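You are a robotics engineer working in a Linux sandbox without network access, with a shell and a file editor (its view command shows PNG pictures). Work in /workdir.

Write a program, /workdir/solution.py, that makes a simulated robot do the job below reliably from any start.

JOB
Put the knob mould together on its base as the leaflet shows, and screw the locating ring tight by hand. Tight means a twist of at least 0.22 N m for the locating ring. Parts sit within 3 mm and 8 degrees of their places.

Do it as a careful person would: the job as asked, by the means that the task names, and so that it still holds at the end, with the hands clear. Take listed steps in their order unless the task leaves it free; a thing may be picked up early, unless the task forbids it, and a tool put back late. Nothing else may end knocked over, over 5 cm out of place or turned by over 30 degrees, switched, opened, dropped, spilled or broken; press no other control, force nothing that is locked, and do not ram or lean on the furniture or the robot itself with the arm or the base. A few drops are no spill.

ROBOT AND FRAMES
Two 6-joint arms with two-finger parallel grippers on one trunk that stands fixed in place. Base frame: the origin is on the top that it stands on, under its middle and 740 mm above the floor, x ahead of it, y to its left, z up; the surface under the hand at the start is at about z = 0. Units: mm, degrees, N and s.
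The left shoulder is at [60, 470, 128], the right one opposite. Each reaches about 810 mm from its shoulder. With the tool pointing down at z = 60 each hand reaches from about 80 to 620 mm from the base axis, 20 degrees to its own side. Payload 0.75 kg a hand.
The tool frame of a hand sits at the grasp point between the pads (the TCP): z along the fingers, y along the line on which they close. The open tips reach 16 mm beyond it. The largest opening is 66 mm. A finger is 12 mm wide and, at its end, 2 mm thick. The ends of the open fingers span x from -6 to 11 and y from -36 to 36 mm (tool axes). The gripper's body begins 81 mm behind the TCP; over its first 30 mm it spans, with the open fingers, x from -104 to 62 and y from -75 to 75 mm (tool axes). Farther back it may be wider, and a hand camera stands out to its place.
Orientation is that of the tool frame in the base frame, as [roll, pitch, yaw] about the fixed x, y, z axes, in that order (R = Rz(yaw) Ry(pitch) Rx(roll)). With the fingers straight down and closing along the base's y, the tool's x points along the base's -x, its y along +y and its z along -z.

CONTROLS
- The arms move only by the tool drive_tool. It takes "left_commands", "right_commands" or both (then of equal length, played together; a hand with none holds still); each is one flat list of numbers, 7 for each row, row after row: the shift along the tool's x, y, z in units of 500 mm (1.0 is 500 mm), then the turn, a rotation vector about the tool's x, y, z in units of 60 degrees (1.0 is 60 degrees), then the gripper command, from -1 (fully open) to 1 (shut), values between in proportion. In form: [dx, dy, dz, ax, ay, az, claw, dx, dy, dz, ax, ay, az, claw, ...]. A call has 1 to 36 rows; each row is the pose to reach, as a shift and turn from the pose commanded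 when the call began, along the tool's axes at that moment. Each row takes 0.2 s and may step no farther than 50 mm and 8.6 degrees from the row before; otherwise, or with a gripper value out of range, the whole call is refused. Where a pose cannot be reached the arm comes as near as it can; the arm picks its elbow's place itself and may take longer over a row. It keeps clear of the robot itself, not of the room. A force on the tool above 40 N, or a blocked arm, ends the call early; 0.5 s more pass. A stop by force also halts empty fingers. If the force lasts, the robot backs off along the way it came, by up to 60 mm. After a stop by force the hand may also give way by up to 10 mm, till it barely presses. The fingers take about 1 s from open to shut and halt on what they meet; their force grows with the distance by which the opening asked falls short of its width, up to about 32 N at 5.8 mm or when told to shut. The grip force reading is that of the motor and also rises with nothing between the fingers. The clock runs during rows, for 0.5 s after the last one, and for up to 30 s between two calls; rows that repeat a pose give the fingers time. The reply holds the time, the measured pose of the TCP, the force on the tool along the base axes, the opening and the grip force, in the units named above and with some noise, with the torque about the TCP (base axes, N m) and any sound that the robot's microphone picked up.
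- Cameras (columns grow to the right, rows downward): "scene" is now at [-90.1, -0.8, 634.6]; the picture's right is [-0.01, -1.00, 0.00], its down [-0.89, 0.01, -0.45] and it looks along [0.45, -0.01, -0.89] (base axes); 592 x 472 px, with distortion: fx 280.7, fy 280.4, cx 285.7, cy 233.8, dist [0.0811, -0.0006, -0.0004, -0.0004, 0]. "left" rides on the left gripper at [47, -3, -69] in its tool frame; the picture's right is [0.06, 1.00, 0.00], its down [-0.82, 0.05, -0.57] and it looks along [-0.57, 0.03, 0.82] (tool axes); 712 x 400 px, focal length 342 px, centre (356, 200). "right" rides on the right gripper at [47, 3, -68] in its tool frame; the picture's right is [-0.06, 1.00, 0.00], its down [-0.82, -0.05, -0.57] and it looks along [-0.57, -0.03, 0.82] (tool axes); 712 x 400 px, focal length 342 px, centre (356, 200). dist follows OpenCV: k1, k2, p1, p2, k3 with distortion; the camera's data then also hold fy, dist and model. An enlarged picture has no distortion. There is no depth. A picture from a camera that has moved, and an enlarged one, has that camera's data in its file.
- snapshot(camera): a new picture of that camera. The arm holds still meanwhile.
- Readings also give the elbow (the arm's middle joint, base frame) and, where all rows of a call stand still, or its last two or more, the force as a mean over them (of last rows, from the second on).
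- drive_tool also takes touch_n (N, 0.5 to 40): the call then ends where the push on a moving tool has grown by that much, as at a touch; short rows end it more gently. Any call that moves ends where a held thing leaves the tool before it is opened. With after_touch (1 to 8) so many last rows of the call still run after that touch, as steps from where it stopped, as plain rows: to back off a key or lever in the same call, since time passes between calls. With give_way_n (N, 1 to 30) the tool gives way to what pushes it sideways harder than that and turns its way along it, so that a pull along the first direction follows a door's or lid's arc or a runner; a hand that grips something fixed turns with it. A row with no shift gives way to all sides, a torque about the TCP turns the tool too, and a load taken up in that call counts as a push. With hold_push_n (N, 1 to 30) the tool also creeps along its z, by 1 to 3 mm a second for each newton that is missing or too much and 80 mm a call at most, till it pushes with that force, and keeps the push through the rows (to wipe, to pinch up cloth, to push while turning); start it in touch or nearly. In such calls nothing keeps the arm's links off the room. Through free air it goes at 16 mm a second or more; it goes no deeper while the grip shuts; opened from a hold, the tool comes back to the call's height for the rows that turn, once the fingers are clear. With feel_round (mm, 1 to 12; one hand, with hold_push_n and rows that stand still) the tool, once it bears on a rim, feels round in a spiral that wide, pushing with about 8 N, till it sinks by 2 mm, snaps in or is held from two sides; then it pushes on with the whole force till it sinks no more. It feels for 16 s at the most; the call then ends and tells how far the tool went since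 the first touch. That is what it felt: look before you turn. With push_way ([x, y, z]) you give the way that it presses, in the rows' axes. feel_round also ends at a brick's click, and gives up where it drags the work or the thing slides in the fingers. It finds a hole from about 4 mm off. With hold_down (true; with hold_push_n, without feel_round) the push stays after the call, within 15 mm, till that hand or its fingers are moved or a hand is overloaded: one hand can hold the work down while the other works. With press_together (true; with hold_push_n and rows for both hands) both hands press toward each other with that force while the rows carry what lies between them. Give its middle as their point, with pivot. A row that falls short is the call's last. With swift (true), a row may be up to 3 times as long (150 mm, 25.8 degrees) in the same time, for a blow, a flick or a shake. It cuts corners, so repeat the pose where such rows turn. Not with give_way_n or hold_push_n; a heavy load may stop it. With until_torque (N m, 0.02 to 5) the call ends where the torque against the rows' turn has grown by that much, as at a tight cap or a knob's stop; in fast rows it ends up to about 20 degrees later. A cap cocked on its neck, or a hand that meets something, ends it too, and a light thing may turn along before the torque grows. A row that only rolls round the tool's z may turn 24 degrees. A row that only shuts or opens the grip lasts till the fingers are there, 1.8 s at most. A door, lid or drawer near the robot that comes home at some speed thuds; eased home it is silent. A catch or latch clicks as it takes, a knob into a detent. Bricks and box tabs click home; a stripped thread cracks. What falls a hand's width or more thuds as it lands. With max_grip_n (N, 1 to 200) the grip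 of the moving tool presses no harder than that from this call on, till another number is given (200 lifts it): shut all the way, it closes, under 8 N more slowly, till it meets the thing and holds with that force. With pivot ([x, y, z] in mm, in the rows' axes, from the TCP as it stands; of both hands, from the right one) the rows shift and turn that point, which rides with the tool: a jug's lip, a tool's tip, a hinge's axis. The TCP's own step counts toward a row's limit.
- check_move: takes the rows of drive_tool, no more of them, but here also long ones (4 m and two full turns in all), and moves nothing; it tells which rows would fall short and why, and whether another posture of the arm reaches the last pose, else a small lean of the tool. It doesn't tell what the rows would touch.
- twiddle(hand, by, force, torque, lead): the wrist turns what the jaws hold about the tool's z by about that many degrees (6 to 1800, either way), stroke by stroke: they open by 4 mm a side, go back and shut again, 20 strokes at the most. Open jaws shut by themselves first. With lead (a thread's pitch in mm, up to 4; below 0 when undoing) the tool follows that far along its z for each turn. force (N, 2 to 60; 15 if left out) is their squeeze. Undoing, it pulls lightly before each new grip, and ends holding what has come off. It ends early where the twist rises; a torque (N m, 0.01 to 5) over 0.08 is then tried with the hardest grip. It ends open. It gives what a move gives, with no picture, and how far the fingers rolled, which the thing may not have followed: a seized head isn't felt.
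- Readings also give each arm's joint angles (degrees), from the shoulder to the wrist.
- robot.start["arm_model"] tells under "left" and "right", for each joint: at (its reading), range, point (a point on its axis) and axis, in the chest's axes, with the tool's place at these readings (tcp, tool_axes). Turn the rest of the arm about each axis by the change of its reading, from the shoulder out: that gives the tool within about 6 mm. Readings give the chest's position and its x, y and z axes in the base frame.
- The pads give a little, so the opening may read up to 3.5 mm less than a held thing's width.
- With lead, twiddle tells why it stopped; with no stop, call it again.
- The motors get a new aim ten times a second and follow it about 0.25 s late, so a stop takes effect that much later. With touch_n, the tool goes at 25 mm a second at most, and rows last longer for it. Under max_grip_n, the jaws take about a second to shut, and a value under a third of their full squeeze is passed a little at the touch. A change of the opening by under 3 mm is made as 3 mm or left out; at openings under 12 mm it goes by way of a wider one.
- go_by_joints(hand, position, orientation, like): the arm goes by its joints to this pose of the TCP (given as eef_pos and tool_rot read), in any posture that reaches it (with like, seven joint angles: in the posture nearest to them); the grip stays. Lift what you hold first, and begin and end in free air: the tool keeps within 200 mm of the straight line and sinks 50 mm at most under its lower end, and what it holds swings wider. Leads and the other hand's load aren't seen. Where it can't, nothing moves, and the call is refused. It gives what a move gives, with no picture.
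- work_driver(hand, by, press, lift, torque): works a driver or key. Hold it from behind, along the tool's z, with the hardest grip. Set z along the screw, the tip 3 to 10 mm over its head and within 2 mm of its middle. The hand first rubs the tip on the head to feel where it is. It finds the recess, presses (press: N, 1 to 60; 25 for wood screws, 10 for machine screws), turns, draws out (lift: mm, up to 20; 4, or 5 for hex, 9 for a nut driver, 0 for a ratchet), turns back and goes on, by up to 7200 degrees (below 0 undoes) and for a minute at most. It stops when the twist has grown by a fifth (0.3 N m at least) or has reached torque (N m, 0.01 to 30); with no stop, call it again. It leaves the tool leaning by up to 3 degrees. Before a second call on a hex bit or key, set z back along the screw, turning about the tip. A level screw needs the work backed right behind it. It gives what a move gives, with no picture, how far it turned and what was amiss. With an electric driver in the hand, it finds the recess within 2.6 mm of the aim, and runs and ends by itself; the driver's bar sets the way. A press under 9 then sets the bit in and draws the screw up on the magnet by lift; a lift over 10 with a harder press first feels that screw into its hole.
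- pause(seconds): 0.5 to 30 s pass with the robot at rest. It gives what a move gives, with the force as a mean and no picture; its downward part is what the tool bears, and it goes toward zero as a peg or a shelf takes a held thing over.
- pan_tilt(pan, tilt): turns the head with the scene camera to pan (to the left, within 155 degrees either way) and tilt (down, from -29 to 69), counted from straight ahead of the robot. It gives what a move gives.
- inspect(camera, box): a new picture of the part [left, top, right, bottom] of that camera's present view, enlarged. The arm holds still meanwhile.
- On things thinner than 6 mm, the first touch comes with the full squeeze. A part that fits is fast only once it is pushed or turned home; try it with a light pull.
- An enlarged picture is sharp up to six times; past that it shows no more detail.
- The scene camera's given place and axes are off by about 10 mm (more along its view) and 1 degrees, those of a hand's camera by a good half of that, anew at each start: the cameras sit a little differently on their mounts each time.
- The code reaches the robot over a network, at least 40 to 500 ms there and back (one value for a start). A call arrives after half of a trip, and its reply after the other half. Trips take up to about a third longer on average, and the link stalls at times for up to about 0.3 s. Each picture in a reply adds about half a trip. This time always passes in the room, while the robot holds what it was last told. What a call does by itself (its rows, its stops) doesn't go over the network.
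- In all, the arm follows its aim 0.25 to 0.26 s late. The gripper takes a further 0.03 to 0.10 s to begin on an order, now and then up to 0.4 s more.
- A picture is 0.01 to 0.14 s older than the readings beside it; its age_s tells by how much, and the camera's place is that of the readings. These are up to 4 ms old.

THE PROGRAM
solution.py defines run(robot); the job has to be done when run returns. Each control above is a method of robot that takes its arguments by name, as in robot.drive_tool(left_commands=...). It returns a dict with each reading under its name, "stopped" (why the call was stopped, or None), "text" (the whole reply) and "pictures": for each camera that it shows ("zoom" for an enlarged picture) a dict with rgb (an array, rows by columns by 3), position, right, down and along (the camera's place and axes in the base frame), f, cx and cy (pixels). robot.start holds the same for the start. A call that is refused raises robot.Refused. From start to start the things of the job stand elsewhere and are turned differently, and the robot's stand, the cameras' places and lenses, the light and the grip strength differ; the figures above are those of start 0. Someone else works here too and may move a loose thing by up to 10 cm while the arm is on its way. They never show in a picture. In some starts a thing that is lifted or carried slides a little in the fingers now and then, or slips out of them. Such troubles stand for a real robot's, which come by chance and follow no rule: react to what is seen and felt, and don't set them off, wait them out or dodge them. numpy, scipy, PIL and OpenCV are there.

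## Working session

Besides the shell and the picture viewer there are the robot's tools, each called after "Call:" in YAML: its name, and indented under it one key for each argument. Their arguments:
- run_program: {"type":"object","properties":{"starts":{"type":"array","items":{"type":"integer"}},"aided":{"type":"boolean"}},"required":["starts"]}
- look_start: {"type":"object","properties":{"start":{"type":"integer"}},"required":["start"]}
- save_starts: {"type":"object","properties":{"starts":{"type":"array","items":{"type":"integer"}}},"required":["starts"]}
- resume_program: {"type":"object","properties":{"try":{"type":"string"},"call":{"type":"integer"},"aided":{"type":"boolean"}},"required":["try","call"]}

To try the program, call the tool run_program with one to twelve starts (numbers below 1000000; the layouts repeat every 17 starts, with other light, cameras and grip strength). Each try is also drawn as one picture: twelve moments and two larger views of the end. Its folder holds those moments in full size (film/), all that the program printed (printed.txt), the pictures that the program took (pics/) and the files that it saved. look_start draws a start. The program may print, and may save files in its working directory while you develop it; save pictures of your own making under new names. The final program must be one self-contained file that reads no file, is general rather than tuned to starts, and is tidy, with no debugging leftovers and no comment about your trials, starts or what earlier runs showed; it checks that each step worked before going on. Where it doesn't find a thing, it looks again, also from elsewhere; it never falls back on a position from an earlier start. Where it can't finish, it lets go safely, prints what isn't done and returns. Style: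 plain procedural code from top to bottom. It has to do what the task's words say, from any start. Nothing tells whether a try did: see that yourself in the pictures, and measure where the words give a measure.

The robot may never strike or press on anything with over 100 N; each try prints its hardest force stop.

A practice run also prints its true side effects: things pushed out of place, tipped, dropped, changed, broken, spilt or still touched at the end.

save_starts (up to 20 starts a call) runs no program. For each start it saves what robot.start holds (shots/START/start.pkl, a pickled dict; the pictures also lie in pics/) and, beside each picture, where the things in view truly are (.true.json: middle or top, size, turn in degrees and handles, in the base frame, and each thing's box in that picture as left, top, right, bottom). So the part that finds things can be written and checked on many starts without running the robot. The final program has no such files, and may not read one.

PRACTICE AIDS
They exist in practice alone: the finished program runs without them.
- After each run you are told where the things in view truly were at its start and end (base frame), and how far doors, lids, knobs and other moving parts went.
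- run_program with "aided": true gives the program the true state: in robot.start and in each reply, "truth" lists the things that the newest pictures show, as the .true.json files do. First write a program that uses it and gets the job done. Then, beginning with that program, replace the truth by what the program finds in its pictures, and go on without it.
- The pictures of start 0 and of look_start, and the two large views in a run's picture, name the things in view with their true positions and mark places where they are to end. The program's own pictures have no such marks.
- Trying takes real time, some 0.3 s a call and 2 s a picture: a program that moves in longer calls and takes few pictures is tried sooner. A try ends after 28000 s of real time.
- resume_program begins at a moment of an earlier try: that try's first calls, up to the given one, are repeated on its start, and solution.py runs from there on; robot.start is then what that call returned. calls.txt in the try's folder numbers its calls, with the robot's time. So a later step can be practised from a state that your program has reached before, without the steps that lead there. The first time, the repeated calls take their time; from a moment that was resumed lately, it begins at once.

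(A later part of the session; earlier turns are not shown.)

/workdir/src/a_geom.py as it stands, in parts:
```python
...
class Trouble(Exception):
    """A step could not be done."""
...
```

```bash
cd /workdir && cat src/f_see.py src/g_plan.py
```

```text
# ---------------------------------------------------------------- taking pictures and calibrating the arms

def as_view(world, arm, picture):
    other = other_arm(world, arm)
    view = {'arm': arm, 'rgb': picture['rgb'], 'f': picture['f'], 'read': arm['read'], 'width': arm['width'],
            'centre': np.array([picture['cx'], picture['cy']]) - 0.5,
            'blockers': arm_solids(other, other['q'], other['width']) + world['tall']}
    return place_view(view)


def place_view(view):
    """Work out where the camera stood, and which parts of its picture the robot left clear."""
    arm = view['arm']
    view['camera'] = forward(arm, view['read'] + joint_error(arm, view['read'])) @ arm['mount']
    rows, columns = np.mgrid[2:view['rgb'].shape[0] + 2:4, 2:view['rgb'].shape[1] + 2:4]
    ways = rays(view, np.c_[columns.ravel(), rows.ravel()])
    covered = hidden(placed(invert(arm['mount']), finger_solids(round(view['width']), 1.0)), np.zeros(3), ways * 200)
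    view['clear'] = cv2.erode((~covered).reshape(rows.shape).astype(np.uint8), np.ones((3, 3))) > 0
    return view


def snap(world, arm, centre=None, span=None):
    """A picture of the hand's camera; with a centre and a span (mm), enlarged to show about that much."""
    if centre is None:
        return as_view(world, arm, world['robot'].snapshot(camera=arm['name'])['pictures'][arm['name']])
    whole = arm['lens']
    near = carry(invert(true_tool(arm) @ arm['mount']), centre)
    half = whole['size'] / 2 * np.clip(span * whole['f'] / max(near[2], 30) / whole['size'][1], 1 / 6, 0.9)
    middle = np.clip(project(whole, near), half, whole['size'] - half)
    reply = world['robot'].inspect(camera=arm['name'], box=[int(edge) for edge in (*middle - half, *middle + half)])
    return as_view(world, arm, reply['pictures']['zoom'])


def fit_mount(arm, views):
    """Find the camera's true place on the hand from the fingers, which stay dark in all pictures."""
    rgb = np.minimum(np.sort([view['rgb'] for view in views], 0)[-2], 110)
    view = {'rgb': rgb, 'f': views[0]['f'], 'centre': views[0]['centre'], 'clear': views[0]['clear'] | True,
            'blockers': []}
    models = [finger_model(views[0]['width'])]
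    for scale, reaches in ((1, (12, 8, 4, 2)), (0.4, (4, 2)), (0.2, (4, 2, 1.5))):
        def layout(x):
            return [arm['mount'] @ from_vector(x * scale * np.array([6, 6, 7, 0.04, 0.04, 0.04]))], [np.eye(4)]
        fit = refine([view], models, layout, search([view], models, layout, np.zeros(6), range(6), tries=6000),
                     reaches=reaches)
        arm['mount'] = layout(fit['x'])[0][0]
    if fit['support'][0] < 0.7:
        raise Trouble(f"the {arm['name']} camera does not show its fingers")


def swayed(camera, about, x, reach, angle):
    """A camera's pose, shifted and turned about a point by x times reach (mm) and angle."""
    return shift(*about) @ from_vector(x * np.repeat([reach, angle], 3)) @ shift(*-np.array(about)) @ camera


def fit_camera(view, models, places, reach, angle):
    """Correct a view's camera on things whose places are known."""
    def layout(x):
        return [swayed(view['camera'], places[0][:3, 3], x, reach, angle)], places
    x = search([view], models, layout, np.zeros(6), range(6), tries=4000 if reach > 3 else 1000)
    fit = refine([view], models, layout, x, (8, 4, 2.5, 1.5) if reach > 3 else (3, 2, 1.5))
    fit['camera'] = layout(fit['x'])[0][0]
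    fit['spread'] = np.sqrt(np.diag(fit['covariance'])) * np.repeat([reach, angle], 3)
    return fit


def calibrate(world):
    """Find the joints' errors and the base's place from all sights of the base so far."""
    arms = list(world['arms'].values())
    start = world['base']['pose']

    def misses(x):
        for k, arm in enumerate(arms):
            arm['offset'] = x[12 * k:12 * k + 6] * 2.5 * DEG
            arm['give'] = x[12 * k + 6:12 * k + 12] * DEG
        world['base']['pose'] = shift(*x[24:26] * 50) @ start @ turn(2, x[26] * 0.2)
        rows = [x]
        for sight in world['sights']:
            arm = sight['arm']
            camera = forward(arm, sight['read'] + joint_error(arm, sight['read'])) @ arm['mount']
            miss = to_vector(invert(world['base']['pose']) @ camera @ sight['base'])
            sight['miss'] = miss  #dev
            rows.append(miss / np.hypot(sight['spread'], np.repeat([0.6, 0.15 * DEG], 3)))
        return np.concatenate(rows)

    x = np.r_[np.concatenate([np.r_[arm['offset'] / 2.5, arm['give']] for arm in arms]) / DEG, 0, 0, 0]
    x = least_squares(misses, x, max_nfev=4).x
    misses(least_squares(misses, x, loss='soft_l1', f_scale=2, max_nfev=8).x)
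    for arm in arms:
        arm['q'] = arm['read'] + joint_error(arm, arm['read'])


def note_sight(world, view, fit, base):
    world['sights'].append({'arm': view['arm'], 'read': view['read'], 'base': invert(fit['camera']) @ base,
                            'spread': fit['spread']})


# ---------------------------------------------------------------- finding things on the table

CELL, CORNER, GRID = 2.0, np.array([-60.0, -680.0]), (390, 710)


def colours(view):
    """Per pixel: green over red, green over blue and brightness, in logarithms, less those of the table."""
    if 'colours' not in view:
        red, green, blue = np.log(cv2.GaussianBlur(view['rgb'].astype(np.float32), (0, 0), 0.8) + 8).transpose(2, 0, 1)
        tones = np.dstack([green - red, green - blue, (red + green + blue) / 3])
        table = tones[(tones[..., 0] > 0.2) & (tones[..., 1] > 0.05)]
        view['colours'] = np.float16(tones - (np.median(table[::7], 0) if len(table) > 2000 else (0.43, 0.25, 4.5)))
    return np.float32(view['colours'])


def from_above(view, image, height):
    """A view's image as it lies on a level plane, and which cells of that plane the view shows."""
    if 'table' not in view:
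        rows, columns = np.indices(view['clear'].shape) * 4 + 2
        pixels = np.c_[columns.ravel(), rows.ravel()]
        points, eye = on_level(view, pixels, 10.0), view['camera'][:3, 3]
        shown = (carry(invert(view['camera']), points)[:, 2] < 2.3 * eye[2]) & view['clear'].ravel()
        shown[shown] = ~hidden(view['blockers'], eye, points[shown])
        view['table'] = cv2.resize(np.uint8(shown.reshape(rows.shape)), image.shape[1::-1])
    lens = np.array([[view['f'], 0, view['centre'][0]], [0, view['f'], view['centre'][1]], [0, 0, 1]])
    cells = np.array([[0, CELL, CORNER[0]], [CELL, 0, CORNER[1]], [0, 0, height], [0, 0, 1]])
    flat, shown = (cv2.warpPerspective(np.float32(layer), lens @ invert(view['camera'])[:3] @ cells, GRID[::-1],
                                       flags=cv2.WARP_INVERSE_MAP | cv2.INTER_LINEAR) for layer in (image, view['table']))
    return flat, shown > 0.99


def table_map(views, height):
    """The table from above: how many views show each cell, in how many it is bare, and its colour if not."""
    shown, bare, colour = np.zeros(GRID), np.zeros(GRID), np.zeros(GRID + (3,))
    for view in views:
        tones, seen = from_above(view, colours(view), height)
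        plain = np.hypot(tones[..., 0], tones[..., 1]) < 0.27
        shown += seen
        bare += seen & plain
        colour += tones * (seen & ~plain)[..., None]
    return shown, bare, colour / np.maximum(shown - bare, 1)[..., None]


def patches(mask, colour):
    """The connected patches of a mask of the table, each with its middle, size, turn and colour."""
    mask = cv2.morphologyEx(mask.astype(np.uint8), cv2.MORPH_OPEN, np.ones((2, 2)))
    count, labels, stats, _ = cv2.connectedComponentsWithStats(mask)
    found = []
    for label in np.flatnonzero(stats[1:, 4] >= 12) + 1:
        cells = np.argwhere(labels == label)
        middle, size, angle = cv2.minAreaRect((cells * CELL + CORNER).astype(np.float32))
        found.append({'middle': np.array(middle), 'length': max(size) + CELL, 'width': min(size) + CELL,
                      'yaw': (angle + 90 * (size[1] > size[0])) * DEG, 'area': len(cells) * CELL ** 2,
                      'colour': np.median(colour[labels == label], 0), 'cells': cells * CELL + CORNER})
    return found


def matches(signal, pattern, yaws, count, apart):
    """The places on the table where a pattern of weighted rectangles (x0, x1, y0, y1) fits a signal best."""
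    reach = int(max(math.hypot(max(-x0, x1), max(-y0, y1)) for (x0, x1, y0, y1), _ in pattern) / CELL) + 1
    across, along = np.mgrid[-reach:reach + 1, -reach:reach + 1] * CELL
    best, best_yaw = np.full(GRID, -9.0), np.zeros(GRID)
    for yaw in yaws:
        x, y = across * math.cos(yaw) + along * math.sin(yaw), along * math.cos(yaw) - across * math.sin(yaw)
        areas = [((x >= x0) & (x < x1) & (y >= y0) & (y < y1), weight) for (x0, x1, y0, y1), weight in pattern]
        kernel = sum(area * weight / area.sum() for area, weight in areas)
        score = cv2.filter2D(np.float32(signal), -1, np.float32(kernel), borderType=cv2.BORDER_CONSTANT)
        best, best_yaw = np.maximum(best, score), np.where(score > best, yaw, best_yaw)
    found = []
    for _ in range(count):
        cell = np.unravel_index(best.argmax(), GRID)
        found.append((best[cell], shift(*np.array(cell) * CELL + CORNER) @ turn(2, best_yaw[cell])))
        cv2.circle(best, (int(cell[1]), int(cell[0])), int(apart / CELL), -9.0, -1)
    return found


def bare_round(view, camera, model, place):
    """The share of the table just round a model that a view shows to be bare."""
    corners = np.array(model['solids'])[:, 1, :, :2].reshape(-1, 2)
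    (x0, y0), (x1, y1) = corners.min(0) - 6, corners.max(0) + 6
    points = carry(place, np.vstack([segment(*line) for line in loop(x0, x1, y0, y1, 0)])[::3, :3])
    pixels = project(view, carry(invert(camera), points[~hidden(placed(place, model['solids']), camera[:3, 3], points)]))
    columns, rows = pixels[inside(view, pixels)].astype(int).T
    tones = colours(view)[rows, columns][view['clear'][rows // 4, columns // 4]]
    return (np.hypot(tones[:, 0], tones[:, 1]) < 0.27).sum() / max(len(tones), 0.25 * len(points))


def shows_base(view, fit, place):
    return fit['support'][0] > 0.55 and fit['borne'].sum() > 110 and bare_round(view, fit['camera'], BASE, place) > 0.8


def base_guesses(view):
    """Where a view has the base, going by its grey patches of about that size."""
    shown, bare, colour = table_map([view], 14.0)
    for patch in patches((shown > 0) & (bare == 0) & (abs(colour[..., 2]) < 0.8), colour):
        if 9000 < patch['area'] < 32000 and patch['length'] > 130 and 70 < patch['width'] < 140:
            missing = max(0.0, 100 - patch['length'] / 2) // 15 * 15
            for slip in {missing, -missing}:
                place = shift(*patch['middle']) @ turn(2, patch['yaw'] + math.pi / 2) @ shift(y=slip)
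                fit = fit_camera(view, [BASE], [place], 9, 3 * DEG)
                fit = fit_camera(dict(view, camera=fit['camera']), [BASE], [place], 4, 2 * DEG)
                if shows_base(view, fit, place):
                    yield {'view': view, 'fit': fit, 'place': place,
                           'pose': view['camera'] @ invert(fit['camera']) @ place}


def find_base(world, views):
    """Find the base in pictures of arms that are not calibrated yet. Returns whether it was found."""
    guesses = [guess for view in views for guess in base_guesses(view)]

    def near(one):
        return [other for other in guesses if norm(one['pose'][:3, 3] - other['pose'][:3, 3]) < 70]
    if not guesses:
        return False
    best = max(guesses, key=lambda one: sum(other['fit']['borne'].sum() for other in near(one)))
    yaw = (heading(best['pose'][:, 0]) + math.pi / 2) % math.pi - math.pi / 2
    world['base'] = {'pose': shift(*best['pose'][:2, 3]) @ turn(2, yaw)}
    for guess in near(best):
        flip = math.pi * (guess['pose'][:3, 0] @ world['base']['pose'][:3, 0] < 0)
        note_sight(world, guess['view'], guess['fit'], guess['place'] @ turn(2, flip))
    calibrate(world)
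    return True


def sight_base(world, view):
    """Add a view of the bare base to the calibration, if it shows it."""
    place = world['base']['pose']
    known = sum(sight['arm'] is view['arm'] for sight in world['sights'])
    fit = {'camera': place_view(view)['camera']}
    for reach in (20, 8, 4)[min(known, 2):]:
        fit = fit_camera(dict(view, camera=fit['camera']), [BASE], [place], reach, min(reach / 4, 3) * DEG)
    if shows_base(view, fit, place):
        world['sights'] = [sight for sight in world['sights'] if sight['read'] is not view['read']]
        note_sight(world, view, fit, place)
        calibrate(world)


# ---------------------------------------------------------------- free space

def robot_solids(arms):
    """The camera mast in the middle, and the foot of each arm."""
    for arm in arms.values():
        x, y, z = arm['shoulder']
        arm['foot'] = [post(x, y, 108, 0, 16), post(x, y, 76, 0, z + 35)]
    return [post(0, 0, 56, 0, 90), box(-110, 35, -40, 40, 0, 720)]


def thing_solids(world, but=()):
    return [solid for thing in world['things'] if thing['state'] != 'held' and not any(thing is b for b in but)
            for solid in placed(thing['pose'], thing['model']['solids'])]


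def moving_solids(arm, q=None):
    """The arm and what it holds."""
    q = arm['q'] if q is None else q
    solids = arm_solids(arm, q, arm['width'])
    return solids + (placed(forward(arm, q) @ arm['grip'], arm['held']['model']['solids']) if arm['held'] else [])


def surroundings(world, arm, but=()):
    other = other_arm(world, arm)
    grown = np.array(moving_solids(other) + world['tall'])
    grown[:, 0, :, 3] -= 8
    return np.array(list(grown) + other['foot'] + world['unknown'] + thing_solids(world, but))


def room(arm, solids, around):
    """The gap between an arm's solids and the things round it, the table and its own foot."""
    solids = np.array(solids)
    hand = np.delete(solids, (6, 7), 0)
    low, high = solids[:, 1, :, :3].min((0, 1)) - 60, solids[:, 1, :, :3].max((0, 1)) + 60
    near = (around[:, 1, :, :3].max(1) > low).all(1) & (around[:, 1, :, :3].min(1) < high).all(1)
    return min(clearance(solids, around[near]) if near.any() else 60, clearance(hand, arm['foot'] + [solids[7]]) + 10,
               hand[:, 1, :, 2].min() + 2)


def raised(arm, q, height):
    """The joints with the hand at that height, drawn in or leant as far as its reach demands."""
    tool = forward(arm, q)
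    out = np.r_[tool[:2, 3] - arm['shoulder'][:2], 0]
    out /= norm(out)
    for back, lean in ((0, 0), (0, 10), (30, 10), (60, 15), (-50, 0), (100, 20), (-100, 0), (150, 25)):
        place = np.r_[tool[:2, 3] - back * out[:2], max(height, tool[2, 3])]
        lifted = inverse(arm, shift(*place) @ from_vector(np.r_[0, 0, 0, np.cross(out, UP) * lean * DEG]) @ pose(tool[:3, :3]))
        if joint_room(lifted) > 0:
            return lifted
    return q


def route(world, arm, goal, start=None):
    """Waypoints that keep the arm clear of everything on its way to these joint values, or None."""
    start, around = arm['q'] if start is None else start, surroundings(world, arm)
    ends = [room(arm, moving_solids(arm, q), around) for q in (start, goal)]
    ways = [[goal]]
    for height in (130, 180, 250, 340):
        ups = [raised(arm, start, height), raised(arm, goal, height)]
        ways += [[ups[0], goal], [ups[1], goal], ups + [goal]]
    for height in (130, 250, 340):
        ways.append([raised(arm, start, height), raised(arm, arm['home'], height), raised(arm, goal, height), goal])
    for margin in (35, 18):
        for way in ways:
            path = [q for a, b in zip([start] + way, way) for q in in_steps(arm, a, b, 30)]
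            places = np.array([forward(arm, q)[:3, 3] for q in [start] + path])
            need = np.minimum(margin, np.minimum(ends[0] - 2 + 0.12 * np.linalg.norm(places - places[0], axis=1),
                                                 ends[1] - 2 + 0.12 * np.linalg.norm(places - places[-1], axis=1)))
            if all(room(arm, moving_solids(arm, path[k]), around) >= need[k + 1]
                   for k in sorted(range(len(path)), key=lambda k: k % 4)):
                return way
    return None


def travel(world, arm, goal):
    way = route(world, arm, goal)
    if way is None:
        raise Trouble(f"no free way for the {arm['name']} arm")
    glide(world, arm, way)


def viewpoint(arm, target, azimuth, pitch, distance, row):
    """Joints that put a point into that row of the camera's picture, in the middle column."""
    axes = tool_axes(azimuth, pitch) @ arm['mount']
    ray = axes[:3, :3] @ rays(arm['lens'], (arm['lens']['centre'][0], row))
    return inverse(arm, pose(axes[:3, :3], target - ray / norm(ray) * distance) @ invert(arm['mount']))


def radial(arm, point):
    return heading(np.array(point[:2]) - arm['shoulder'][:2])


def go_look(world, arm, q):
    """Go to these joint values if there is room. Returns whether the arm went."""
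    way = joint_room(q) > 0 and room(arm, moving_solids(arm, q), surroundings(world, arm)) > 25 and route(world, arm, q)
    if way and allowed(world, arm, way):
        glide(world, arm, way)
        return True
    return False


def park(world, arm):
    if norm(arm['q'] - arm['home']) > 8 * DEG:
        travel(world, arm, arm['home'])
        go_home(world, arm)
```

```bash
cd /workdir && cat src/h_find.py dev/hooks.py dev/job_main.py dev/build.py dev/lib.py dev/layouts.py
```

```text
# ---------------------------------------------------------------- the first look round

# Camera x, y (toward the arm's own side), azimuth and pitch.
SCAN = [(250, 300, 0, -15), (250, 200, 0, 3), (250, 200, 0, 20), (280, 140, 0, -10), (160, 150, 0, -15),
        (160, 260, -90, -10), (110, 250, -90, -15), (330, 300, -90, -10), (330, 280, 70, 0), (280, 480, 0, -15)]


def wake(robot):
    start = robot.start
    arms = {name: new_arm(start, name) for name in ('left', 'right')}
    world = {'robot': robot, 'arms': arms, 'sights': [], 'things': [], 'tall': robot_solids(arms),
             'unknown': [box(150, 600, -650, 650, 0, 72)]}
    take_readings(world, start)
    for name, arm in sorted(arms.items(), key=lambda item: -item[1]['side'] * true_tool(item[1])[1, 3]):
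        arm['home'] = inverse(arm, shift(230, 360 * arm['side'], 310) @ tool_axes(-30 * DEG * arm['side'], 0))
        go_home(world, arm)
    return world


def scan(world, arm, poses):
    views = []
    for x, y, azimuth, pitch in poses:
        q = inverse(arm, shift(x, y * arm['side'], 380) @ tool_axes(azimuth * arm['side'] * DEG, pitch * DEG) @ shift(-47, 0, 69))
        if joint_room(q) > 0:
            glide(world, arm, [q])
            views.append(snap(world, arm))
    glide(world, arm, [arm['home']])
    return views


def tall_things(world, views):
    """The leaflets, which slope back from a long straight foot, and the big things of the neighbours."""
    shown, bare, colour = table_map(views, 2.0)
    taken = (shown > 0) & (bare <= 0.25 * shown)
    signal = np.where(shown > 0, taken * 2.0 - 1, 0.3)
    pattern = [((0, 70, -210, 210), 0.5), ((-14, 0, -210, 210), -0.3), ((0, 40, 210, 240), -0.1), ((0, 40, -240, -210), -0.1)]
    solids = []
    for score, place in matches(signal, pattern, np.arange(-24, 25, 2) * DEG, 3, 380):
        if score > 0.55 and place[0, 3] > 300:
            solids += placed(place, [LEAFLET])
    cells = np.dstack([*(np.indices(GRID) * CELL + CORNER[:, None, None])])
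    aside = (abs(cells[..., 1] - world['base']['pose'][1, 3]) > 570) & (cells[..., 0] > 185)
    for patch in patches(cv2.morphologyEx(np.uint8(taken & aside), cv2.MORPH_OPEN, np.ones((15, 15))), colour):
        (x0, y0), (x1, y1) = patch['cells'].min(0), patch['cells'].max(0)
        if patch['area'] > 3000 and clearance([post(*patch['middle'], 2, 0, 5)], solids + world['tall']) > 0:
            solids.append(box(x0, x1, y0, y1, 0, 270))
    return solids


def calibration_views(world, arm):
    """Look at the base in postures like those of the work."""
    target = carry(world['base']['pose'], (0, 0, 20))
    for swing, pitch, distance, row in ((0, 10, 300, 200), (55, 5, 260, 130), (0, 35, 270, 170), (-55, 20, 260, 130),
                                        (90, -5, 240, 90), (25, -10, 230, 200), (-25, 45, 300, 120), (-90, 0, 240, 90)):
        q = viewpoint(arm, target, radial(arm, target) + swing * DEG * arm['side'], pitch * DEG, distance, row)
        if go_look(world, arm, q):
            view = snap(world, arm)
            sight_base(world, view)
            yield view
    park(world, arm)


def look_round(world):
    views = []
    for arm in world['arms'].values():
        own = scan(world, arm, SCAN)
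        fit_mount(arm, own)
        views += [place_view(view) for view in own]
    if not find_base(world, views):
        raise Trouble('the base is not to be seen')
    world['base'].update(kind='base', model=BASE, state='fitted')
    world['things'].append(world['base'])
    for view in views:
        sight_base(world, view)
    leaflets = tall_things(world, [place_view(view) for view in views])
    world['tall'] += leaflets
    for view in views:
        view['blockers'] += leaflets
    for arm in world['arms'].values():
        views += calibration_views(world, arm)
    return [place_view(view) for view in views]


def likeness_map(views, part):
    """How much each cell of the table has the colour of a part."""
    total, shown = np.zeros(GRID), np.zeros(GRID)
    for view in views:
        like = np.exp(-(((colours(view) - np.float32(part['colour'])) / np.float32(part['spread'])) ** 2).sum(2))
        flat, seen = from_above(view, like, part['top'][2])
        total, shown = total + flat * seen, shown + seen
    return total / np.maximum(shown, 1)


def candidates(world, views, kind, but=None):
    """Where the views show something with the colour and the size of a part, the likeliest first."""
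    part = PARTS[kind]
    x, y = np.array(part['top'][:2]) / 2
    pattern = [((-x, x, -y, y), 1.0), ((x + 4, x + 14, -y, y), -0.3), ((-x - 14, -x - 4, -y, y), -0.3),
               ((-x, x, y + 4, y + 14), -0.3), ((-x, x, -y - 14, -y - 4), -0.3)]
    yaws = np.arange(0, 180, 4) * DEG if y > x else [0.0]
    taken = world['tall'] + thing_solids(world, [but]) + [foot for arm in world['arms'].values() for foot in arm['foot']]
    return [(score, place) for score, place in matches(likeness_map(views, part), pattern, yaws, 8, x + y / 2 + 8)
            if score > 0.12 and abs(place[1, 3] - world['base']['pose'][1, 3]) < 600
            and clearance(placed(place, [box(-x / 2, x / 2, -y / 2, y / 2, 2, 10)]), taken) > 0]


def fit_alone(view, thing, frame, spread):
    """Fit a thing to one view; spread is how far it may have shifted and turned in that frame."""
    def layout(x):
        return [view['camera']], [frame @ from_vector(x * spread) @ invert(frame) @ thing['pose']]
    x = search([view], [thing['model']], layout, np.zeros(6), range(6))
    fit = refine([view], [thing['model']], layout, x, (6, 4, 2.5, 1.5))
    fit['pose'] = layout(fit['x'])[1][0]
    return fit


def fit_scene(views, fixed, thing, frame, spread):
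    """Measure how a thing lies among fixed ones, from the working hand's view and the watching hand's.
    A held thing rides with the working hand. Returns its pose, or None if the views do not bear it out."""
    held = thing['state'] == 'held'
    models, places = [other['model'] for other in fixed], [other['pose'] for other in fixed]
    sways, x = [view['arm']['sway'] for view in views], np.zeros(18)
    for k in range(held, 2):
        alone = dict(views[k], camera=sways[k] @ views[k]['camera'],
                     blockers=views[k]['blockers'] + placed(thing['pose'], thing['model']['solids']))
        sways[k] = fit_camera(alone, models, places, 2.5, 0.6 * DEG)['camera'] @ invert(views[k]['camera'])

    def layout(x):
        moved = [swayed(sway, frame[:3, 3], x[6 * k + 6:6 * k + 12], 1.5, 0.4 * DEG) for k, sway in enumerate(sways)]
        place = frame @ from_vector(x[:6] * spread) @ invert(frame) @ thing['pose']
        return [sway @ view['camera'] for sway, view in zip(moved, views)], [moved[0] @ place if held else place] + places

    models = [thing['model']] + models
    if held:
        x[:6] = fit_alone(views[0], thing, frame, spread)['x']
    x = search(views, models, layout, x, [0, 2, 4, 6, 7, 8, 9, 10, 11] if held else range(6))
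    fit = refine(views, models, layout, x, (6, 4, 2.5, 1.5))
    cameras, poses = layout(fit['x'])
    show(views, cameras, models, poses, thing['kind'], fit)  #dev
    support = min(fit['borne'][:, 0].sum() / max(fit['sought'][:, 0].sum(), 50), fit['borne'][1].sum() / max(fit['sought'][1].sum(), 100))
    if support > 0.65:
        for view, camera in zip(views, cameras):
            view['arm']['sway'] = camera @ invert(view['camera'])
        return poses[0]
    return None


def middle(thing):
    return carry(thing['pose'], (0, 0, PARTS[thing['kind']]['top'][2] * 0.6))


def extent(thing):
    return max(PARTS[thing['kind']]['top']) + 10


def locate(world, view, thing, doubt):
    """Refine the pose of a loose thing from one view. Returns whether the view shows it."""
    view = dict(view, blockers=view['blockers'] + thing_solids(world, [thing]))
    spread = np.array([doubt, doubt, 1.5, 0.5 * DEG, 0.5 * DEG, doubt / 80 * (thing['kind'] not in ROUND)])
    fit = fit_alone(view, thing, shift(*middle(thing)), spread)
    show([view], [view['camera']], [thing['model']], [fit['pose']], thing['kind'], fit)  #dev
    if fit['support'][0] < 0.62 or fit['borne'].sum() < 40:
        return False
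    thing['pose'] = fit['pose']
    return True


def look_at(world, point, span, distance=250, swings=(0, 35, -35, 70, -70)):
    """Enlarged views of a point, from one side after another."""
    for arm in sorted(world['arms'].values(), key=lambda arm: norm(point - arm['shoulder'])):
        for swing in swings:
            for pitch in (15, -5, 35, -22):
                q = viewpoint(arm, point, radial(arm, point) + swing * DEG, pitch * DEG, distance, 110)
                eye = (forward(arm, q) @ arm['mount'])[:3, 3]
                if joint_room(q) > 0 and not hidden(world['tall'] + arm['foot'], eye, point[None]).any():
                    park(world, other_arm(world, arm))
                    if go_look(world, arm, q):
                        yield snap(world, arm, point, span)
                        break


def examine(world, thing, doubt=7.0, looks=2):
    """Look closely at where a loose thing is thought to be. Returns whether it is there."""
    views = look_at(world, middle(thing), extent(thing) + 5 * doubt, 200 + extent(thing) / 2)
    return any(locate(world, view, thing, doubt) for view in itertools.islice(views, looks))


def new_thing(kind, place):
    return {'kind': kind, 'model': PARTS[kind]['model'], 'pose': place, 'state': 'loose'}


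def of_kind(world, kind):
    return [thing for thing in world['things'] if thing['kind'] == kind]


def find_parts(world, views, kind):
    for _, place in candidates(world, views, kind)[:4]:
        thing = new_thing(kind, place)
        if len(of_kind(world, kind)) < PARTS[kind]['count'] and examine(world, thing) \
                and all(norm(middle(thing) - middle(other)) > 12 for other in of_kind(world, kind)):
            world['things'].append(thing)


def find_rods(world, rack):
    """See which holes of the rack hold pins and which pillars."""
    for hole in RACK_HOLES[:2] + RACK_HOLES[:1:-1]:
        rods = [new_thing(kind, rack['pose'] @ hole) for kind in ('guide pillar', 'ejector pin')
                if len(of_kind(world, kind)) < PARTS[kind]['count']]
        for view in itertools.islice(look_at(world, carry(rack['pose'] @ hole, (0, 0, 42)), 65, 200), 2 * bool(rods)):
            found = next((thing for thing in rods if locate(world, view, thing, 1.5)), None)
            if found:
                world['things'].append(found)
                break


def survey(world):
    views = look_round(world)
    for kind in PARTS:
        if 'colour' in PARTS[kind]:
            find_parts(world, views, kind)
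    for rack in of_kind(world, 'rack'):
        find_rods(world, rack)
    world['unknown'] = []
def overlay(view,camera,models,places,blockers=(),k=1,im=None):
    if im is None: im=cv2.resize(view['rgb'],None,fx=k,fy=k,interpolation=cv2.INTER_CUBIC)
    solids=list(blockers)+[s for m,p in zip(models,places) for s in placed(p,m['solids'])]
    for n,(m,p) in enumerate(zip(models,places)):
        pts,_=visible(view,camera,m,p,solids)
        for u,v in project(view,carry(invert(camera)@p,pts)):
            cv2.circle(im,(int(((u+.5)*k-.5)*16),int(((v+.5)*k-.5)*16)),10,[(255,0,255),(0,255,255),(255,255,0)][n%3],-1,cv2.LINE_AA,4)
    return im

SHOWN=[0]
def show(views,cameras,models,places,label,fit):
    SHOWN[0]+=1
    ims=[overlay(v,c,models,places,v['blockers']) for v,c in zip(views,cameras)]
    cv2.putText(ims[0],f"{SHOWN[0]} {label} {fit['support'].round(2)}",(5,18),cv2.FONT_HERSHEY_SIMPLEX,0.55,(255,255,0),1,cv2.LINE_AA)
    cv2.imwrite(f'fit{SHOWN[0]:03d}.jpg',np.hstack(ims)[:,:,::-1],[1,88])
    if len(views)>1 or fit["support"][0]<0.75: print(f"  fit{SHOWN[0]:03d} {label} sup {fit['support'].round(2)} n {fit['borne'][:,0].astype(int)} x {fit['x'][:6].round(1)}")
LOG=[]
VERBOSE=0
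def odd(reply):
    for l in reply['text'].split('\n'):
        if not l.startswith(('clock','left_','right_','chest','head pan','stops so far','left joints allow','right joints allow')): print('   >>',l[:260])
import pickle,time,os,resource,traceback,sys
def run(robot):
    np.set_printoptions(precision=2,suppress=True,linewidth=170)
    sys.stdout=open('out.txt','w',buffering=1)
    world=wake(robot);survey(world)
    for arm in world['arms'].values(): park(world,arm)
    try:
        for kind,on,y,z,entry in STEPS:
            thing=[t for t in of_kind(world,kind) if t['state']=='loose'][0]
            fit_part(world,thing,of_kind(world,on)[0]['pose']@shift(0,y,z),entry)
    except Trouble as e: print('TROUBLE',e)
    print('cpu',time.process_time(),'mem',resource.getrusage(0).ru_maxrss//1000)
    pickle.dump((LOG,{k:{a:b for a,b in v.items() if a!='held'} for k,v in world['arms'].items()}),open('log.pkl','wb'))
import glob,sys,os
root=os.path.dirname(os.path.dirname(os.path.abspath(__file__)))
def text(final=False,skip=()):
    out=''
    for f in sorted(glob.glob(root+'/src/*.py')):
        if os.path.basename(f) in skip: continue
        for l in open(f):
            if final and l.rstrip().endswith('#dev'): continue
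            out+=l
    return out
if __name__=='__main__':
    final='final' in sys.argv
    t=text(final)
    if not final: t+='\n'+open(root+'/dev/hooks.py').read()
    for a in sys.argv[1:]:
        if a.endswith('.py'): t+='\n'+open(a).read()
    compile(t,'solution.py','exec');open(root+'/solution.py','w').write(t);print(t.count('\n'),'lines')
import os,sys,glob,pickle,time
os.environ['OPENBLAS_NUM_THREADS']='1'
_root=os.path.dirname(os.path.dirname(os.path.abspath(__file__)))
for _f in sorted(glob.glob(_root+'/src/*.py')): exec(compile(open(_f).read(),_f,'exec'))
exec(open(_root+'/dev/hooks.py').read())
from mont import mont
np.set_printoptions(precision=2,suppress=True,linewidth=170)
def scanlog(s): return pickle.load(open(glob.glob(f'{_root}/runs/01[01]_start{s}/log.pkl')[0],'rb'))
def scanworld(s):
    L=scanlog(s);world={'arms':{n:new_arm(L[0],n) for n in('left','right')},'sights':[]};views=[]
    for d in L[1:]:
        take_readings(world,d['reply']);views.append(as_view(world,world['arms'][d['side']],d['pic']))
    for arm in world['arms'].values(): fit_mount(arm,[v for v in views if v['arm'] is arm])
    for v in views: place_view(v)
    return world,views
# true places seen in practice (None/missing = not reported)
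L={
0:dict(base=(240,10),leaf=(553,-38,-98),ej=(193,216,9),core=(106,329,-161),cav=(382,236,-90),spring=[(385,-171),(245,-460)],insert=[(233,149),(323,-69)],bush=[(138,-226)],ring=[(384,-82)]),
1:dict(base=(290,110),leaf=(605,179,-93),core=(304,333,-87),cav=(408,360,-88),spring=[(296,-63)],insert=[(477,-143),(414,-351)],bush=[(375,220)],ring=[(121,-171)]),
2:dict(base=(190,60),leaf=(507,45,-96),ej=(29,249,-64),core=(170,291,87),cav=(311,178,76),spring=[(131,-86)],insert=[(430,-279),(188,-267)],bush=[(339,-132)],ring=[(128,-182)]),
3:dict(base=(290,60),leaf=(567,142,-98),core=(315,267,-57),cav=(393,70,93),spring=[(440,-149),(247,-243)],insert=[(153,-118),(262,-80)],bush=[(532,-237)],ring=[(247,-391)]),
4:dict(base=(290,10),leaf=(575,-24,-92),ej=(159,209,105),core=(429,166,-91),cav=(464,345,-134),spring=[(337,-409),(284,-302)],insert=[(194,6),(366,-65)],bush=[(418,-177)],ring=[(269,-247)]),
5:dict(base=(240,110),leaf=(544,13,-86),core=(232,324,-105),cav=(361,326,-110),spring=[(160,32),(356,-210)],insert=[(345,38),(234,-179)],bush=[],ring=[]),
6:dict(base=(290,260),leaf=(605,255,-87),ej=(160,254,-53),core=(238,602,-19),cav=(474,580,84),spring=[(439,274),(219,59)],insert=[(319,-148),(291,130)],bush=[(466,-21)],ring=[(447,117)]),
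7:dict(base=(240,10),leaf=(539,-9,-91),ej=(143,299,-75),core=(253,241,-94),cav=(429,341,160),spring=[(30,78),(328,-56)],insert=[(148,-247),(385,-413)],bush=[(244,-313)],ring=[(407,-336)]),
8:dict(base=(290,-40),leaf=(609,-81,-94),core=(343,243,-96),cav=(425,196,-90),spring=[(474,-36)],insert=[(191,67)],bush=[(297,-171)],ring=[(262,-245)]),
9:dict(base=(290,-40),leaf=(595,-32,-91),core=(255,270,89),cav=(482,292,-160),spring=[(509,-363),(262,-183)],insert=[(352,-482),(160,-38)],bush=[],ring=[(404,-292)]),
10:dict(base=(290,60),leaf=(551,-19,-90),core=(262,326,82),cav=(432,398,37),spring=[(206,-231),(230,-301)],insert=[(512,-275),(169,-158)],bush=[(250,-103)],ring=[(404,20)]),
11:dict(base=(240,10),leaf=(551,47,-92),core=(254,352,-91),cav=(362,188,-89),spring=[(362,-174)],insert=[(411,50),(148,-197)],bush=[(473,-205)],ring=[(329,-83)]),
12:dict(base=(290,160),leaf=(547,102,-81),ej=(197,346,22),core=(327,398,-92),cav=(458,481,-170),spring=[(282,-131)],insert=[(160,-195)],bush=[(370,36)],ring=[(470,-242)]),
13:dict(base=(240,60),leaf=(565,3,-86),ej=(21,217,137),core=(197,325,-83),cav=(354,323,-97),spring=[(394,-3),(220,-345)],insert=[(341,39),(199,-251)],bush=[(112,-20)],ring=[(383,-165)]),
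14:dict(base=(290,60),leaf=(534,73,-92),core=(315,304,40),cav=(523,367,-7),spring=[(465,-235)],insert=[(396,86),(141,-201)],bush=[],ring=[(107,-134)]),
15:dict(base=(240,110),leaf=(531,136,-100),core=(289,330,-68),cav=(479,407,177),spring=[(257,-283)],insert=[(340,130),(191,-290)],bush=[(205,-214)],ring=[]),
16:dict(base=(290,60),leaf=(585,49,-92),ej=(164,158,-113),core=(230,330,40),cav=(405,278,79),spring=[(320,-304)],insert=[(442,-200),(243,-196)],bush=[(227,-315)],ring=[(136,-93)]),
}
```

```bash
cd /workdir && cat src/i_grip.py; tail -12 runs/017_start11/out.txt; ls runs/017_start11 runs/017_start4
```

```text
# ---------------------------------------------------------------- choosing a grip

def grip_pose(kind, pitch, spin):
    """The tool in a part's frame: the part's axis runs between the pads, the fingertips stay at their height."""
    cross = 2.5 + 4 * math.sin(pitch)
    height = PARTS[kind]['hold'][1] + max((10 - cross) * math.sin(pitch), (-4 - cross) * math.sin(pitch))
    return turn(2, spin) @ shift(z=height) @ tool_axes(0, pitch) @ shift(-cross, 0, -16)


def opening(kind):
    return min(66, PARTS[kind]['hold'][0] + 20)


def drawn_back(tool, gap):
    way = UP - tool[:3, 2]
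    return shift(*way / norm(way) * gap) @ tool


def strain(q):
    """How awkward a posture is."""
    if joint_room(q) < 2 * DEG:
        return math.inf
    q = q / DEG
    return (q[3] / 60) ** 2 + (q[5] / 200) ** 2 + (max(0, 55 - q[2]) / 20) ** 2 + max(0, 1 - joint_room(q * DEG) / 0.2) ** 2


def leeway(arm, tool, width, around):
    """The room round a hand that comes to this pose or leaves it. The fingers need less of it."""
    gaps = []
    for stop in (tool, drawn_back(tool, 20), drawn_back(tool, 45), shift(z=45) @ tool):
        q = inverse(arm, stop)
        solids = arm_solids(arm, q, width)
        gaps += [room(arm, solids[2:4] + solids[2:], around), clearance(solids[:2], around) + 8, joint_room(q) * 1000]
    return min(gaps)


def best_spin(world, arm, thing, place, pitch):
    """The cost and the spin of the best grip with that pitch on a part at a place."""
    kind, around = thing['kind'], surroundings(world, arm, [thing])
    spins = np.arange(0, 360, 15) * DEG if kind in ROUND else np.array([90, -90]) * DEG
    best = (math.inf, 0.0)
    for cost, spin in sorted((strain(inverse(arm, place @ grip_pose(kind, pitch, spin))), spin) for spin in spins):
        if cost < best[0]:
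            gap = leeway(arm, place @ grip_pose(kind, pitch, spin), opening(kind), around)
            best = min(best, (cost + max(0.0, 1 - (gap - 8) / 12) * 0.5 if gap > 8 else math.inf, spin))
    return best


def carry_plans(world, thing, start, end):
    """Ways to take a part from one pose to another, the best first: cost, arm, grip and the end pose as turned."""
    plans = []
    for arm in world['arms'].values():
        for pitch in np.array([20, 10, 0, 30, 40, 50, -10, -20, -30]) * DEG:
            cost, spin = best_spin(world, arm, thing, start, pitch)
            more, last = best_spin(world, arm, thing, end, pitch) if cost < math.inf else (0, 0)
            cost += 1.5 * more + ((pitch / DEG - 18) / 25) ** 2
            if cost < math.inf:
                plans.append((cost, arm, grip_pose(thing['kind'], pitch, spin), end @ turn(2, last - spin)))
    return sorted(plans, key=lambda plan: plan[0])


# ---------------------------------------------------------------- picking up

FINGERTIP = np.array([2.5, 0, 12])


def close_look(world, arm, thing, doubt):
    if not locate(world, snap(world, arm, middle(thing), extent(thing) + 6 * doubt), thing, doubt):
        raise Trouble(f"the {thing['kind']} is not where it was")


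def grips(arm, thing):
    return -4.5 < arm['width'] - PARTS[thing['kind']]['hold'][0] < 1.5


def take_hold(world, arm, thing, grip):
    set_jaws(world, arm, opening(thing['kind']))
    travel(world, arm, inverse(arm, drawn_back(thing['pose'] @ grip, 45)))
    close_look(world, arm, thing, 4.0)
    slide(world, arm, drawn_back(thing['pose'] @ grip, 8))
    close_look(world, arm, thing, 1.5)
    settle(world, arm, thing['pose'] @ grip, FINGERTIP, 0.8)
    arm['grip'] = invert(true_tool(arm)) @ thing['pose']
    arm['grip'][1, 3] = 0
    set_jaws(world, arm, 0)
    print('  grip width', arm['width'])  #dev
    if not grips(arm, thing):
        raise Trouble(f"the fingers missed the {thing['kind']}")
    arm['held'], arm['own lead'], thing['state'] = thing, arm['lead'].copy(), 'held'


def lift(world, arm, height):
    slide(world, arm, shift(z=height) @ true_tool(arm), 4.0)
    if not grips(arm, arm['held']):
        raise Trouble(f"the {arm['held']['kind']} slipped out")


def let_go(world, arm, state):
    thing = arm['held']
    thing['pose'], thing['state'] = held_pose(arm), state
    arm['held'], arm['lead'] = None, arm['own lead']
    relax(world, arm)
    set_jaws(world, arm, opening(thing['kind']))
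    slide(world, arm, drawn_back(true_tool(arm), 45), 8.0)


# ---------------------------------------------------------------- seating a part

def held_pose(arm):
    return arm['sway'] @ true_tool(arm) @ arm['grip']


def tool_for(arm, place):
    return invert(arm['sway']) @ place @ invert(arm['grip'])


def fitted(world):
    return [thing for thing in world['things'] if thing['state'] == 'fitted']


def watch(world, arm, seat, height):
    """Bring the other hand's camera to where it sees the held part over its seat."""
    watcher, thing = other_arm(world, arm), arm['held']
    x, y = np.array(PARTS[thing['kind']]['top'][:2]) / 2 + 1
    target = carry(seat, (0, 0, height))
    points = carry(seat, [(x * math.cos(a), y * math.sin(a), height + z) for a in np.arange(8) * math.pi / 4 for z in (-2, 5)])
    stops = [inverse(arm, tool_for(arm, seat @ shift(z=z))) for z in (height, 0, height + 30)]
    working = [solid for q in stops for solid in moving_solids(arm, q)]
    screens = moving_solids(arm, stops[0]) + thing_solids(world) + world['tall']
    options = []
    for swing, pitch, distance in itertools.product(range(-80, 81, 20), (10, 25, 40), (190, 240, 300)):
        q = viewpoint(watcher, target, radial(watcher, target) + swing * DEG, pitch * DEG, distance + y / 2, 110)
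        if joint_room(q) > 0:
            eyes = [(forward(a, at) @ a['mount'])[:3, 3] - target for a, at in ((watcher, q), (arm, stops[0]))]
            across = norm(np.cross(*eyes)) / norm(eyes[0]) / norm(eyes[1])
            options.append((4 * hidden(screens, target + eyes[0], points).mean() - 2 * across + distance / 200
                            + (swing / 100) ** 2 + ((pitch - 28) / 30) ** 2, q))
    for _, q in sorted(options, key=lambda option: option[0]):
        if clearance(arm_solids(watcher, q, 66), working) > 25 and go_look(world, watcher, q):
            return
    raise Trouble('the other hand finds no place to watch from')


def both_views(world, arm, thing, point):
    return [snap(world, arm), snap(world, other_arm(world, arm), point, max(110, extent(thing) * 0.9))]


def measure_held(world, arm):
    thing, tool = arm['held'], true_tool(arm)
    thing['pose'] = tool @ arm['grip']
    views = both_views(world, arm, thing, carry(thing['pose'], (0, 0, 3)))
    for spread in ((1.5, 0.5, 1.5, DEG, 2.5 * DEG, DEG), (5, 0.5, 5, DEG, 10 * DEG, DEG)):
        place = fit_scene(views, fitted(world), thing, tool @ shift(*FINGERTIP), np.array(spread))
        if place is not None:
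            arm['grip'] = invert(arm['sway'] @ tool) @ place
            return
    raise Trouble(f"the {thing['kind']} is not to be seen in the hand")


def line_up(world, arm, place):
    """Bring the held part to a pose, by what both cameras see."""
    lever = max(PARTS[arm['held']['kind']]['top'][1] / 2 - 15, 0) * (arm['held']['kind'] not in ROUND)
    for _ in range(6):
        measure_held(world, arm)
        miss = to_vector(invert(place) @ held_pose(arm))
        print('  miss', (miss / np.repeat([1, DEG], 3)).round(2), 'in hand', arm['grip'][:3, 3].round(1), (arm['grip'][:2, 2] / DEG).round(1))  #dev
        if norm(miss[:2]) < 0.6 and abs(miss[2]) < 2 and norm(miss[3:5]) < 1.3 * DEG and abs(miss[5]) * lever < 0.5:
            return
        settle(world, arm, tool_for(arm, place), arm['grip'][:3, 3])


def lower(world, arm, seat):
    """Lower the held part until something bears it. Returns its height over the seat."""
    height = aim = (invert(seat) @ held_pose(arm))[2, 3]
    while height - aim < 6 and aim > -30:
        aim -= 5
        stopped = slide(world, arm, tool_for(arm, seat @ shift(z=aim)), 8.0, learn=False)
        height = (invert(seat) @ held_pose(arm))[2, 3]
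        print('  lower', round(aim), (to_vector(invert(seat) @ held_pose(arm)) / np.repeat([1, DEG], 3)).round(1), round(arm['force'][2]))  #dev
        if stopped:
            break
    return height


def check_seat(world, arm, thing, seat):
    """Measure how a part that was let go lies in its seat."""
    thing['state'] = 'loose'
    views = both_views(world, arm, thing, middle(thing))
    spread = np.array([1, 1, 3, 2 * DEG, 2 * DEG, DEG * (thing['kind'] not in ROUND)])
    place = fit_scene(views, fitted(world), thing, thing['pose'], spread)
    if place is None: raise Trouble('not seen')
    miss = to_vector(invert(seat) @ place)
    print('  SEAT', thing['kind'], (miss / np.repeat([1, DEG], 3)).round(2))  #dev
    thing['pose'], thing['state'] = seat @ shift(z=miss[2]) @ turn(2, miss[5]), 'fitted'


def fit_part(world, thing, seat, entry):
    _, arm, grip, seat = carry_plans(world, thing, thing['pose'], seat)[0]
    print('PLAN', thing['kind'], arm['name'], (inverse(arm, thing['pose'] @ grip) / DEG).round(), (inverse(arm, seat @ grip) / DEG).round())  #dev
    take_hold(world, arm, thing, grip)
    lift(world, arm, 45)
    travel(world, arm, inverse(arm, tool_for(arm, seat @ shift(z=entry + 22))))
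    watch(world, arm, seat, entry + 3)
    settle(world, arm, tool_for(arm, seat @ shift(z=entry + 12)), arm['grip'][:3, 3], 2.0)
    line_up(world, arm, seat @ shift(z=entry + 4))
    lower(world, arm, seat)
    let_go(world, arm, 'fitted')
    check_seat(world, arm, thing, seat)
    park(world, arm)
    park(world, other_arm(world, arm))


# The leaflet's steps: the part, what it sits on, where on that (y, z), and how high above that it first meets anything.
STEPS = [('ejector plate', 'base', 0, 14, 34),
         ('ejector pin', 'ejector plate', 27, 2, 12), ('ejector pin', 'ejector plate', -27, 2, 12),
         ('spring', 'ejector plate', 27, 14, 48), ('spring', 'ejector plate', -27, 14, 48),
         ('guide pillar', 'base', 64, 26, 22), ('guide pillar', 'base', -64, 26, 22),
         ('core plate', 'base', 0, 48, 44),
         ('core insert', 'base', 27, 56, 20), ('core insert', 'base', -27, 56, 20),
         ('cavity plate', 'base', 0, 66, 26), ('sprue bush', 'base', 0, 66, 27), ('locating ring', 'base', 0, 86, 15)]
  lower 6 [ 0.1  0.5  8.   0.1 -0.3  0.2] 4
  lower 1 [-0.2  0.4  2.1  0.   0.1 -0.1] 2
  lower -4 [ 0.6  0.6 -0.2  0.1 -0.2  0.4] 14
  lower -9 [ 1.2  1.2 -0.5  0.3 -0.4  0.1] 16
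  fit029 ejector pin sup [0.87 0.75 0.8  0.92] n [55 82] x [-1.4 -1.3  0.1 -0.2  0.2  0. ]
  SEAT ejector pin [-0.17 -0.12 -0.37 -0.14 -0.07  0.09]
PLAN spring left [-89. -75. 120.  10.  25. -22.] [-64. -61.  92. -13.  41.  35.]
  grip width 13.6
  fit032 spring sup [0.7  0.53 0.87 0.76 0.9 ] n [65 83] x [ 0.2 -0.5 -1.   0.4 -0.  -0.1]
  fit033 spring sup [0.73 0.53 0.87 0.78 0.9 ] n [70 84] x [ 0.1 -0.5 -0.3  0.3  0.  -0.1]
TROUBLE the spring is not to be seen in the hand
cpu 48.438258716 mem 251
runs/017_start11:
calls.txt
film
film.png
fit001.jpg
fit002.jpg
fit003.jpg
fit004.jpg
fit005.jpg
fit006.jpg
fit007.jpg
fit008.jpg
fit009.jpg
fit010.jpg
fit011.jpg
fit012.jpg
fit013.jpg
fit014.jpg
fit015.jpg
fit016.jpg
fit017.jpg
fit018.jpg
fit019.jpg
fit020.jpg
fit021.jpg
fit022.jpg
fit023.jpg
fit024.jpg
fit025.jpg
fit026.jpg
fit027.jpg
fit028.jpg
fit029.jpg
fit030.jpg
fit031.jpg
fit032.jpg
fit033.jpg
log.pkl
out.txt
pics
printed.txt
solution.py

runs/017_start4:
calls.txt
film
film.png
fit001.jpg
fit002.jpg
fit003.jpg
fit004.jpg
fit005.jpg
fit006.jpg
fit007.jpg
fit008.jpg
fit009.jpg
fit010.jpg
fit011.jpg
fit012.jpg
fit013.jpg
fit014.jpg
fit015.jpg
fit016.jpg
fit017.jpg
fit018.jpg
fit019.jpg
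fit020.jpg
fit021.jpg
fit022.jpg
fit023.jpg
fit024.jpg
fit025.jpg
fit026.jpg
fit027.jpg
fit028.jpg
fit029.jpg
fit030.jpg
fit031.jpg
fit032.jpg
fit033.jpg
fit034.jpg
fit035.jpg
log.pkl
out.txt
pics
printed.txt
solution.py
```

View /workdir/runs/017_start4/fit035.jpg

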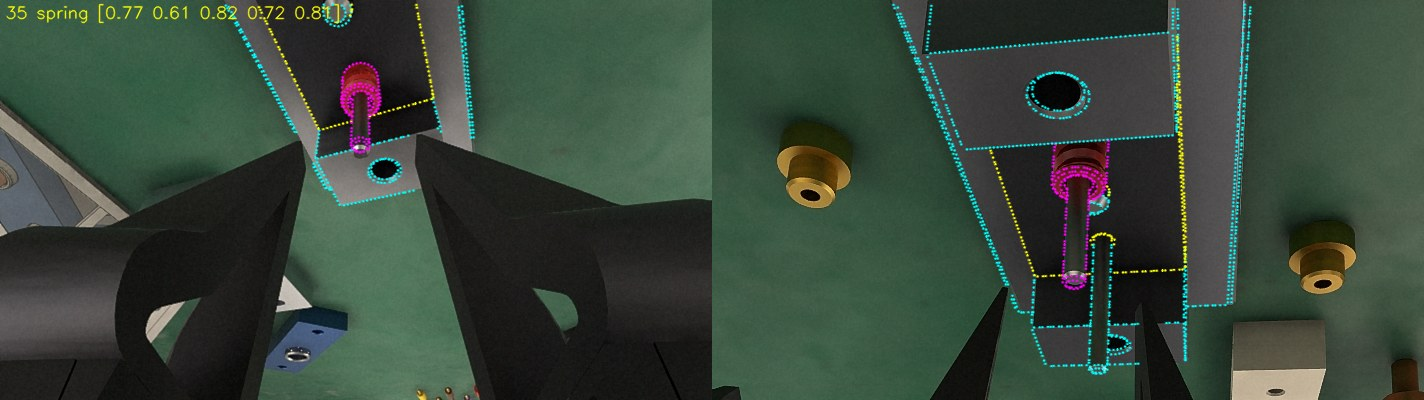

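View /workdir/runs/017_start11/fit033.jpg

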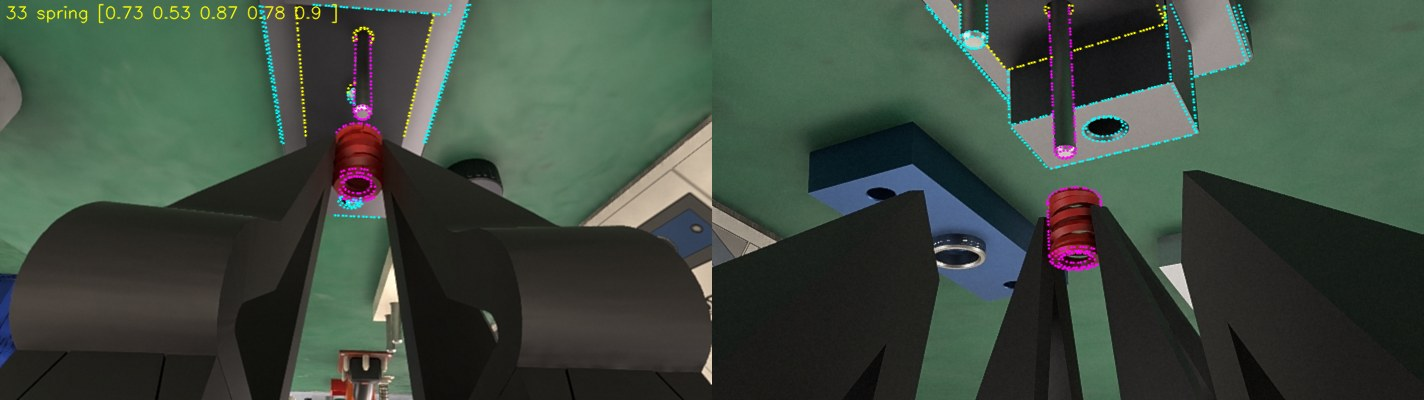

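```bash
cd /workdir && python - <<'E'
import re
p='src/h_find.py';s=open(p).read()
old=s[s.index("    support = min(fit['borne'][:, 0]"):s.index("        for view, camera in zip(views, cameras):\n            view['arm']['sway']")]
new="""    if fit['borne'][:, 0].sum() > 0.6 * max(fit['sought'][:, 0].sum(), 50) \\
            and fit['borne'][1].sum() > 0.5 * max(fit['sought'][1].sum(), 100):
"""
s=s.replace(old,new);open(p,'w').write(s)
p='src/i_grip.py';s=open(p).read()
s=s.replace("    if place is None: raise Trouble('not seen')\n","    if place is None: print('NOT SEEN'); place = seat\n")
open(p,'w').write(s)
E
python dev/build.py dev/job_main.py
```

```text
1449 lines
```

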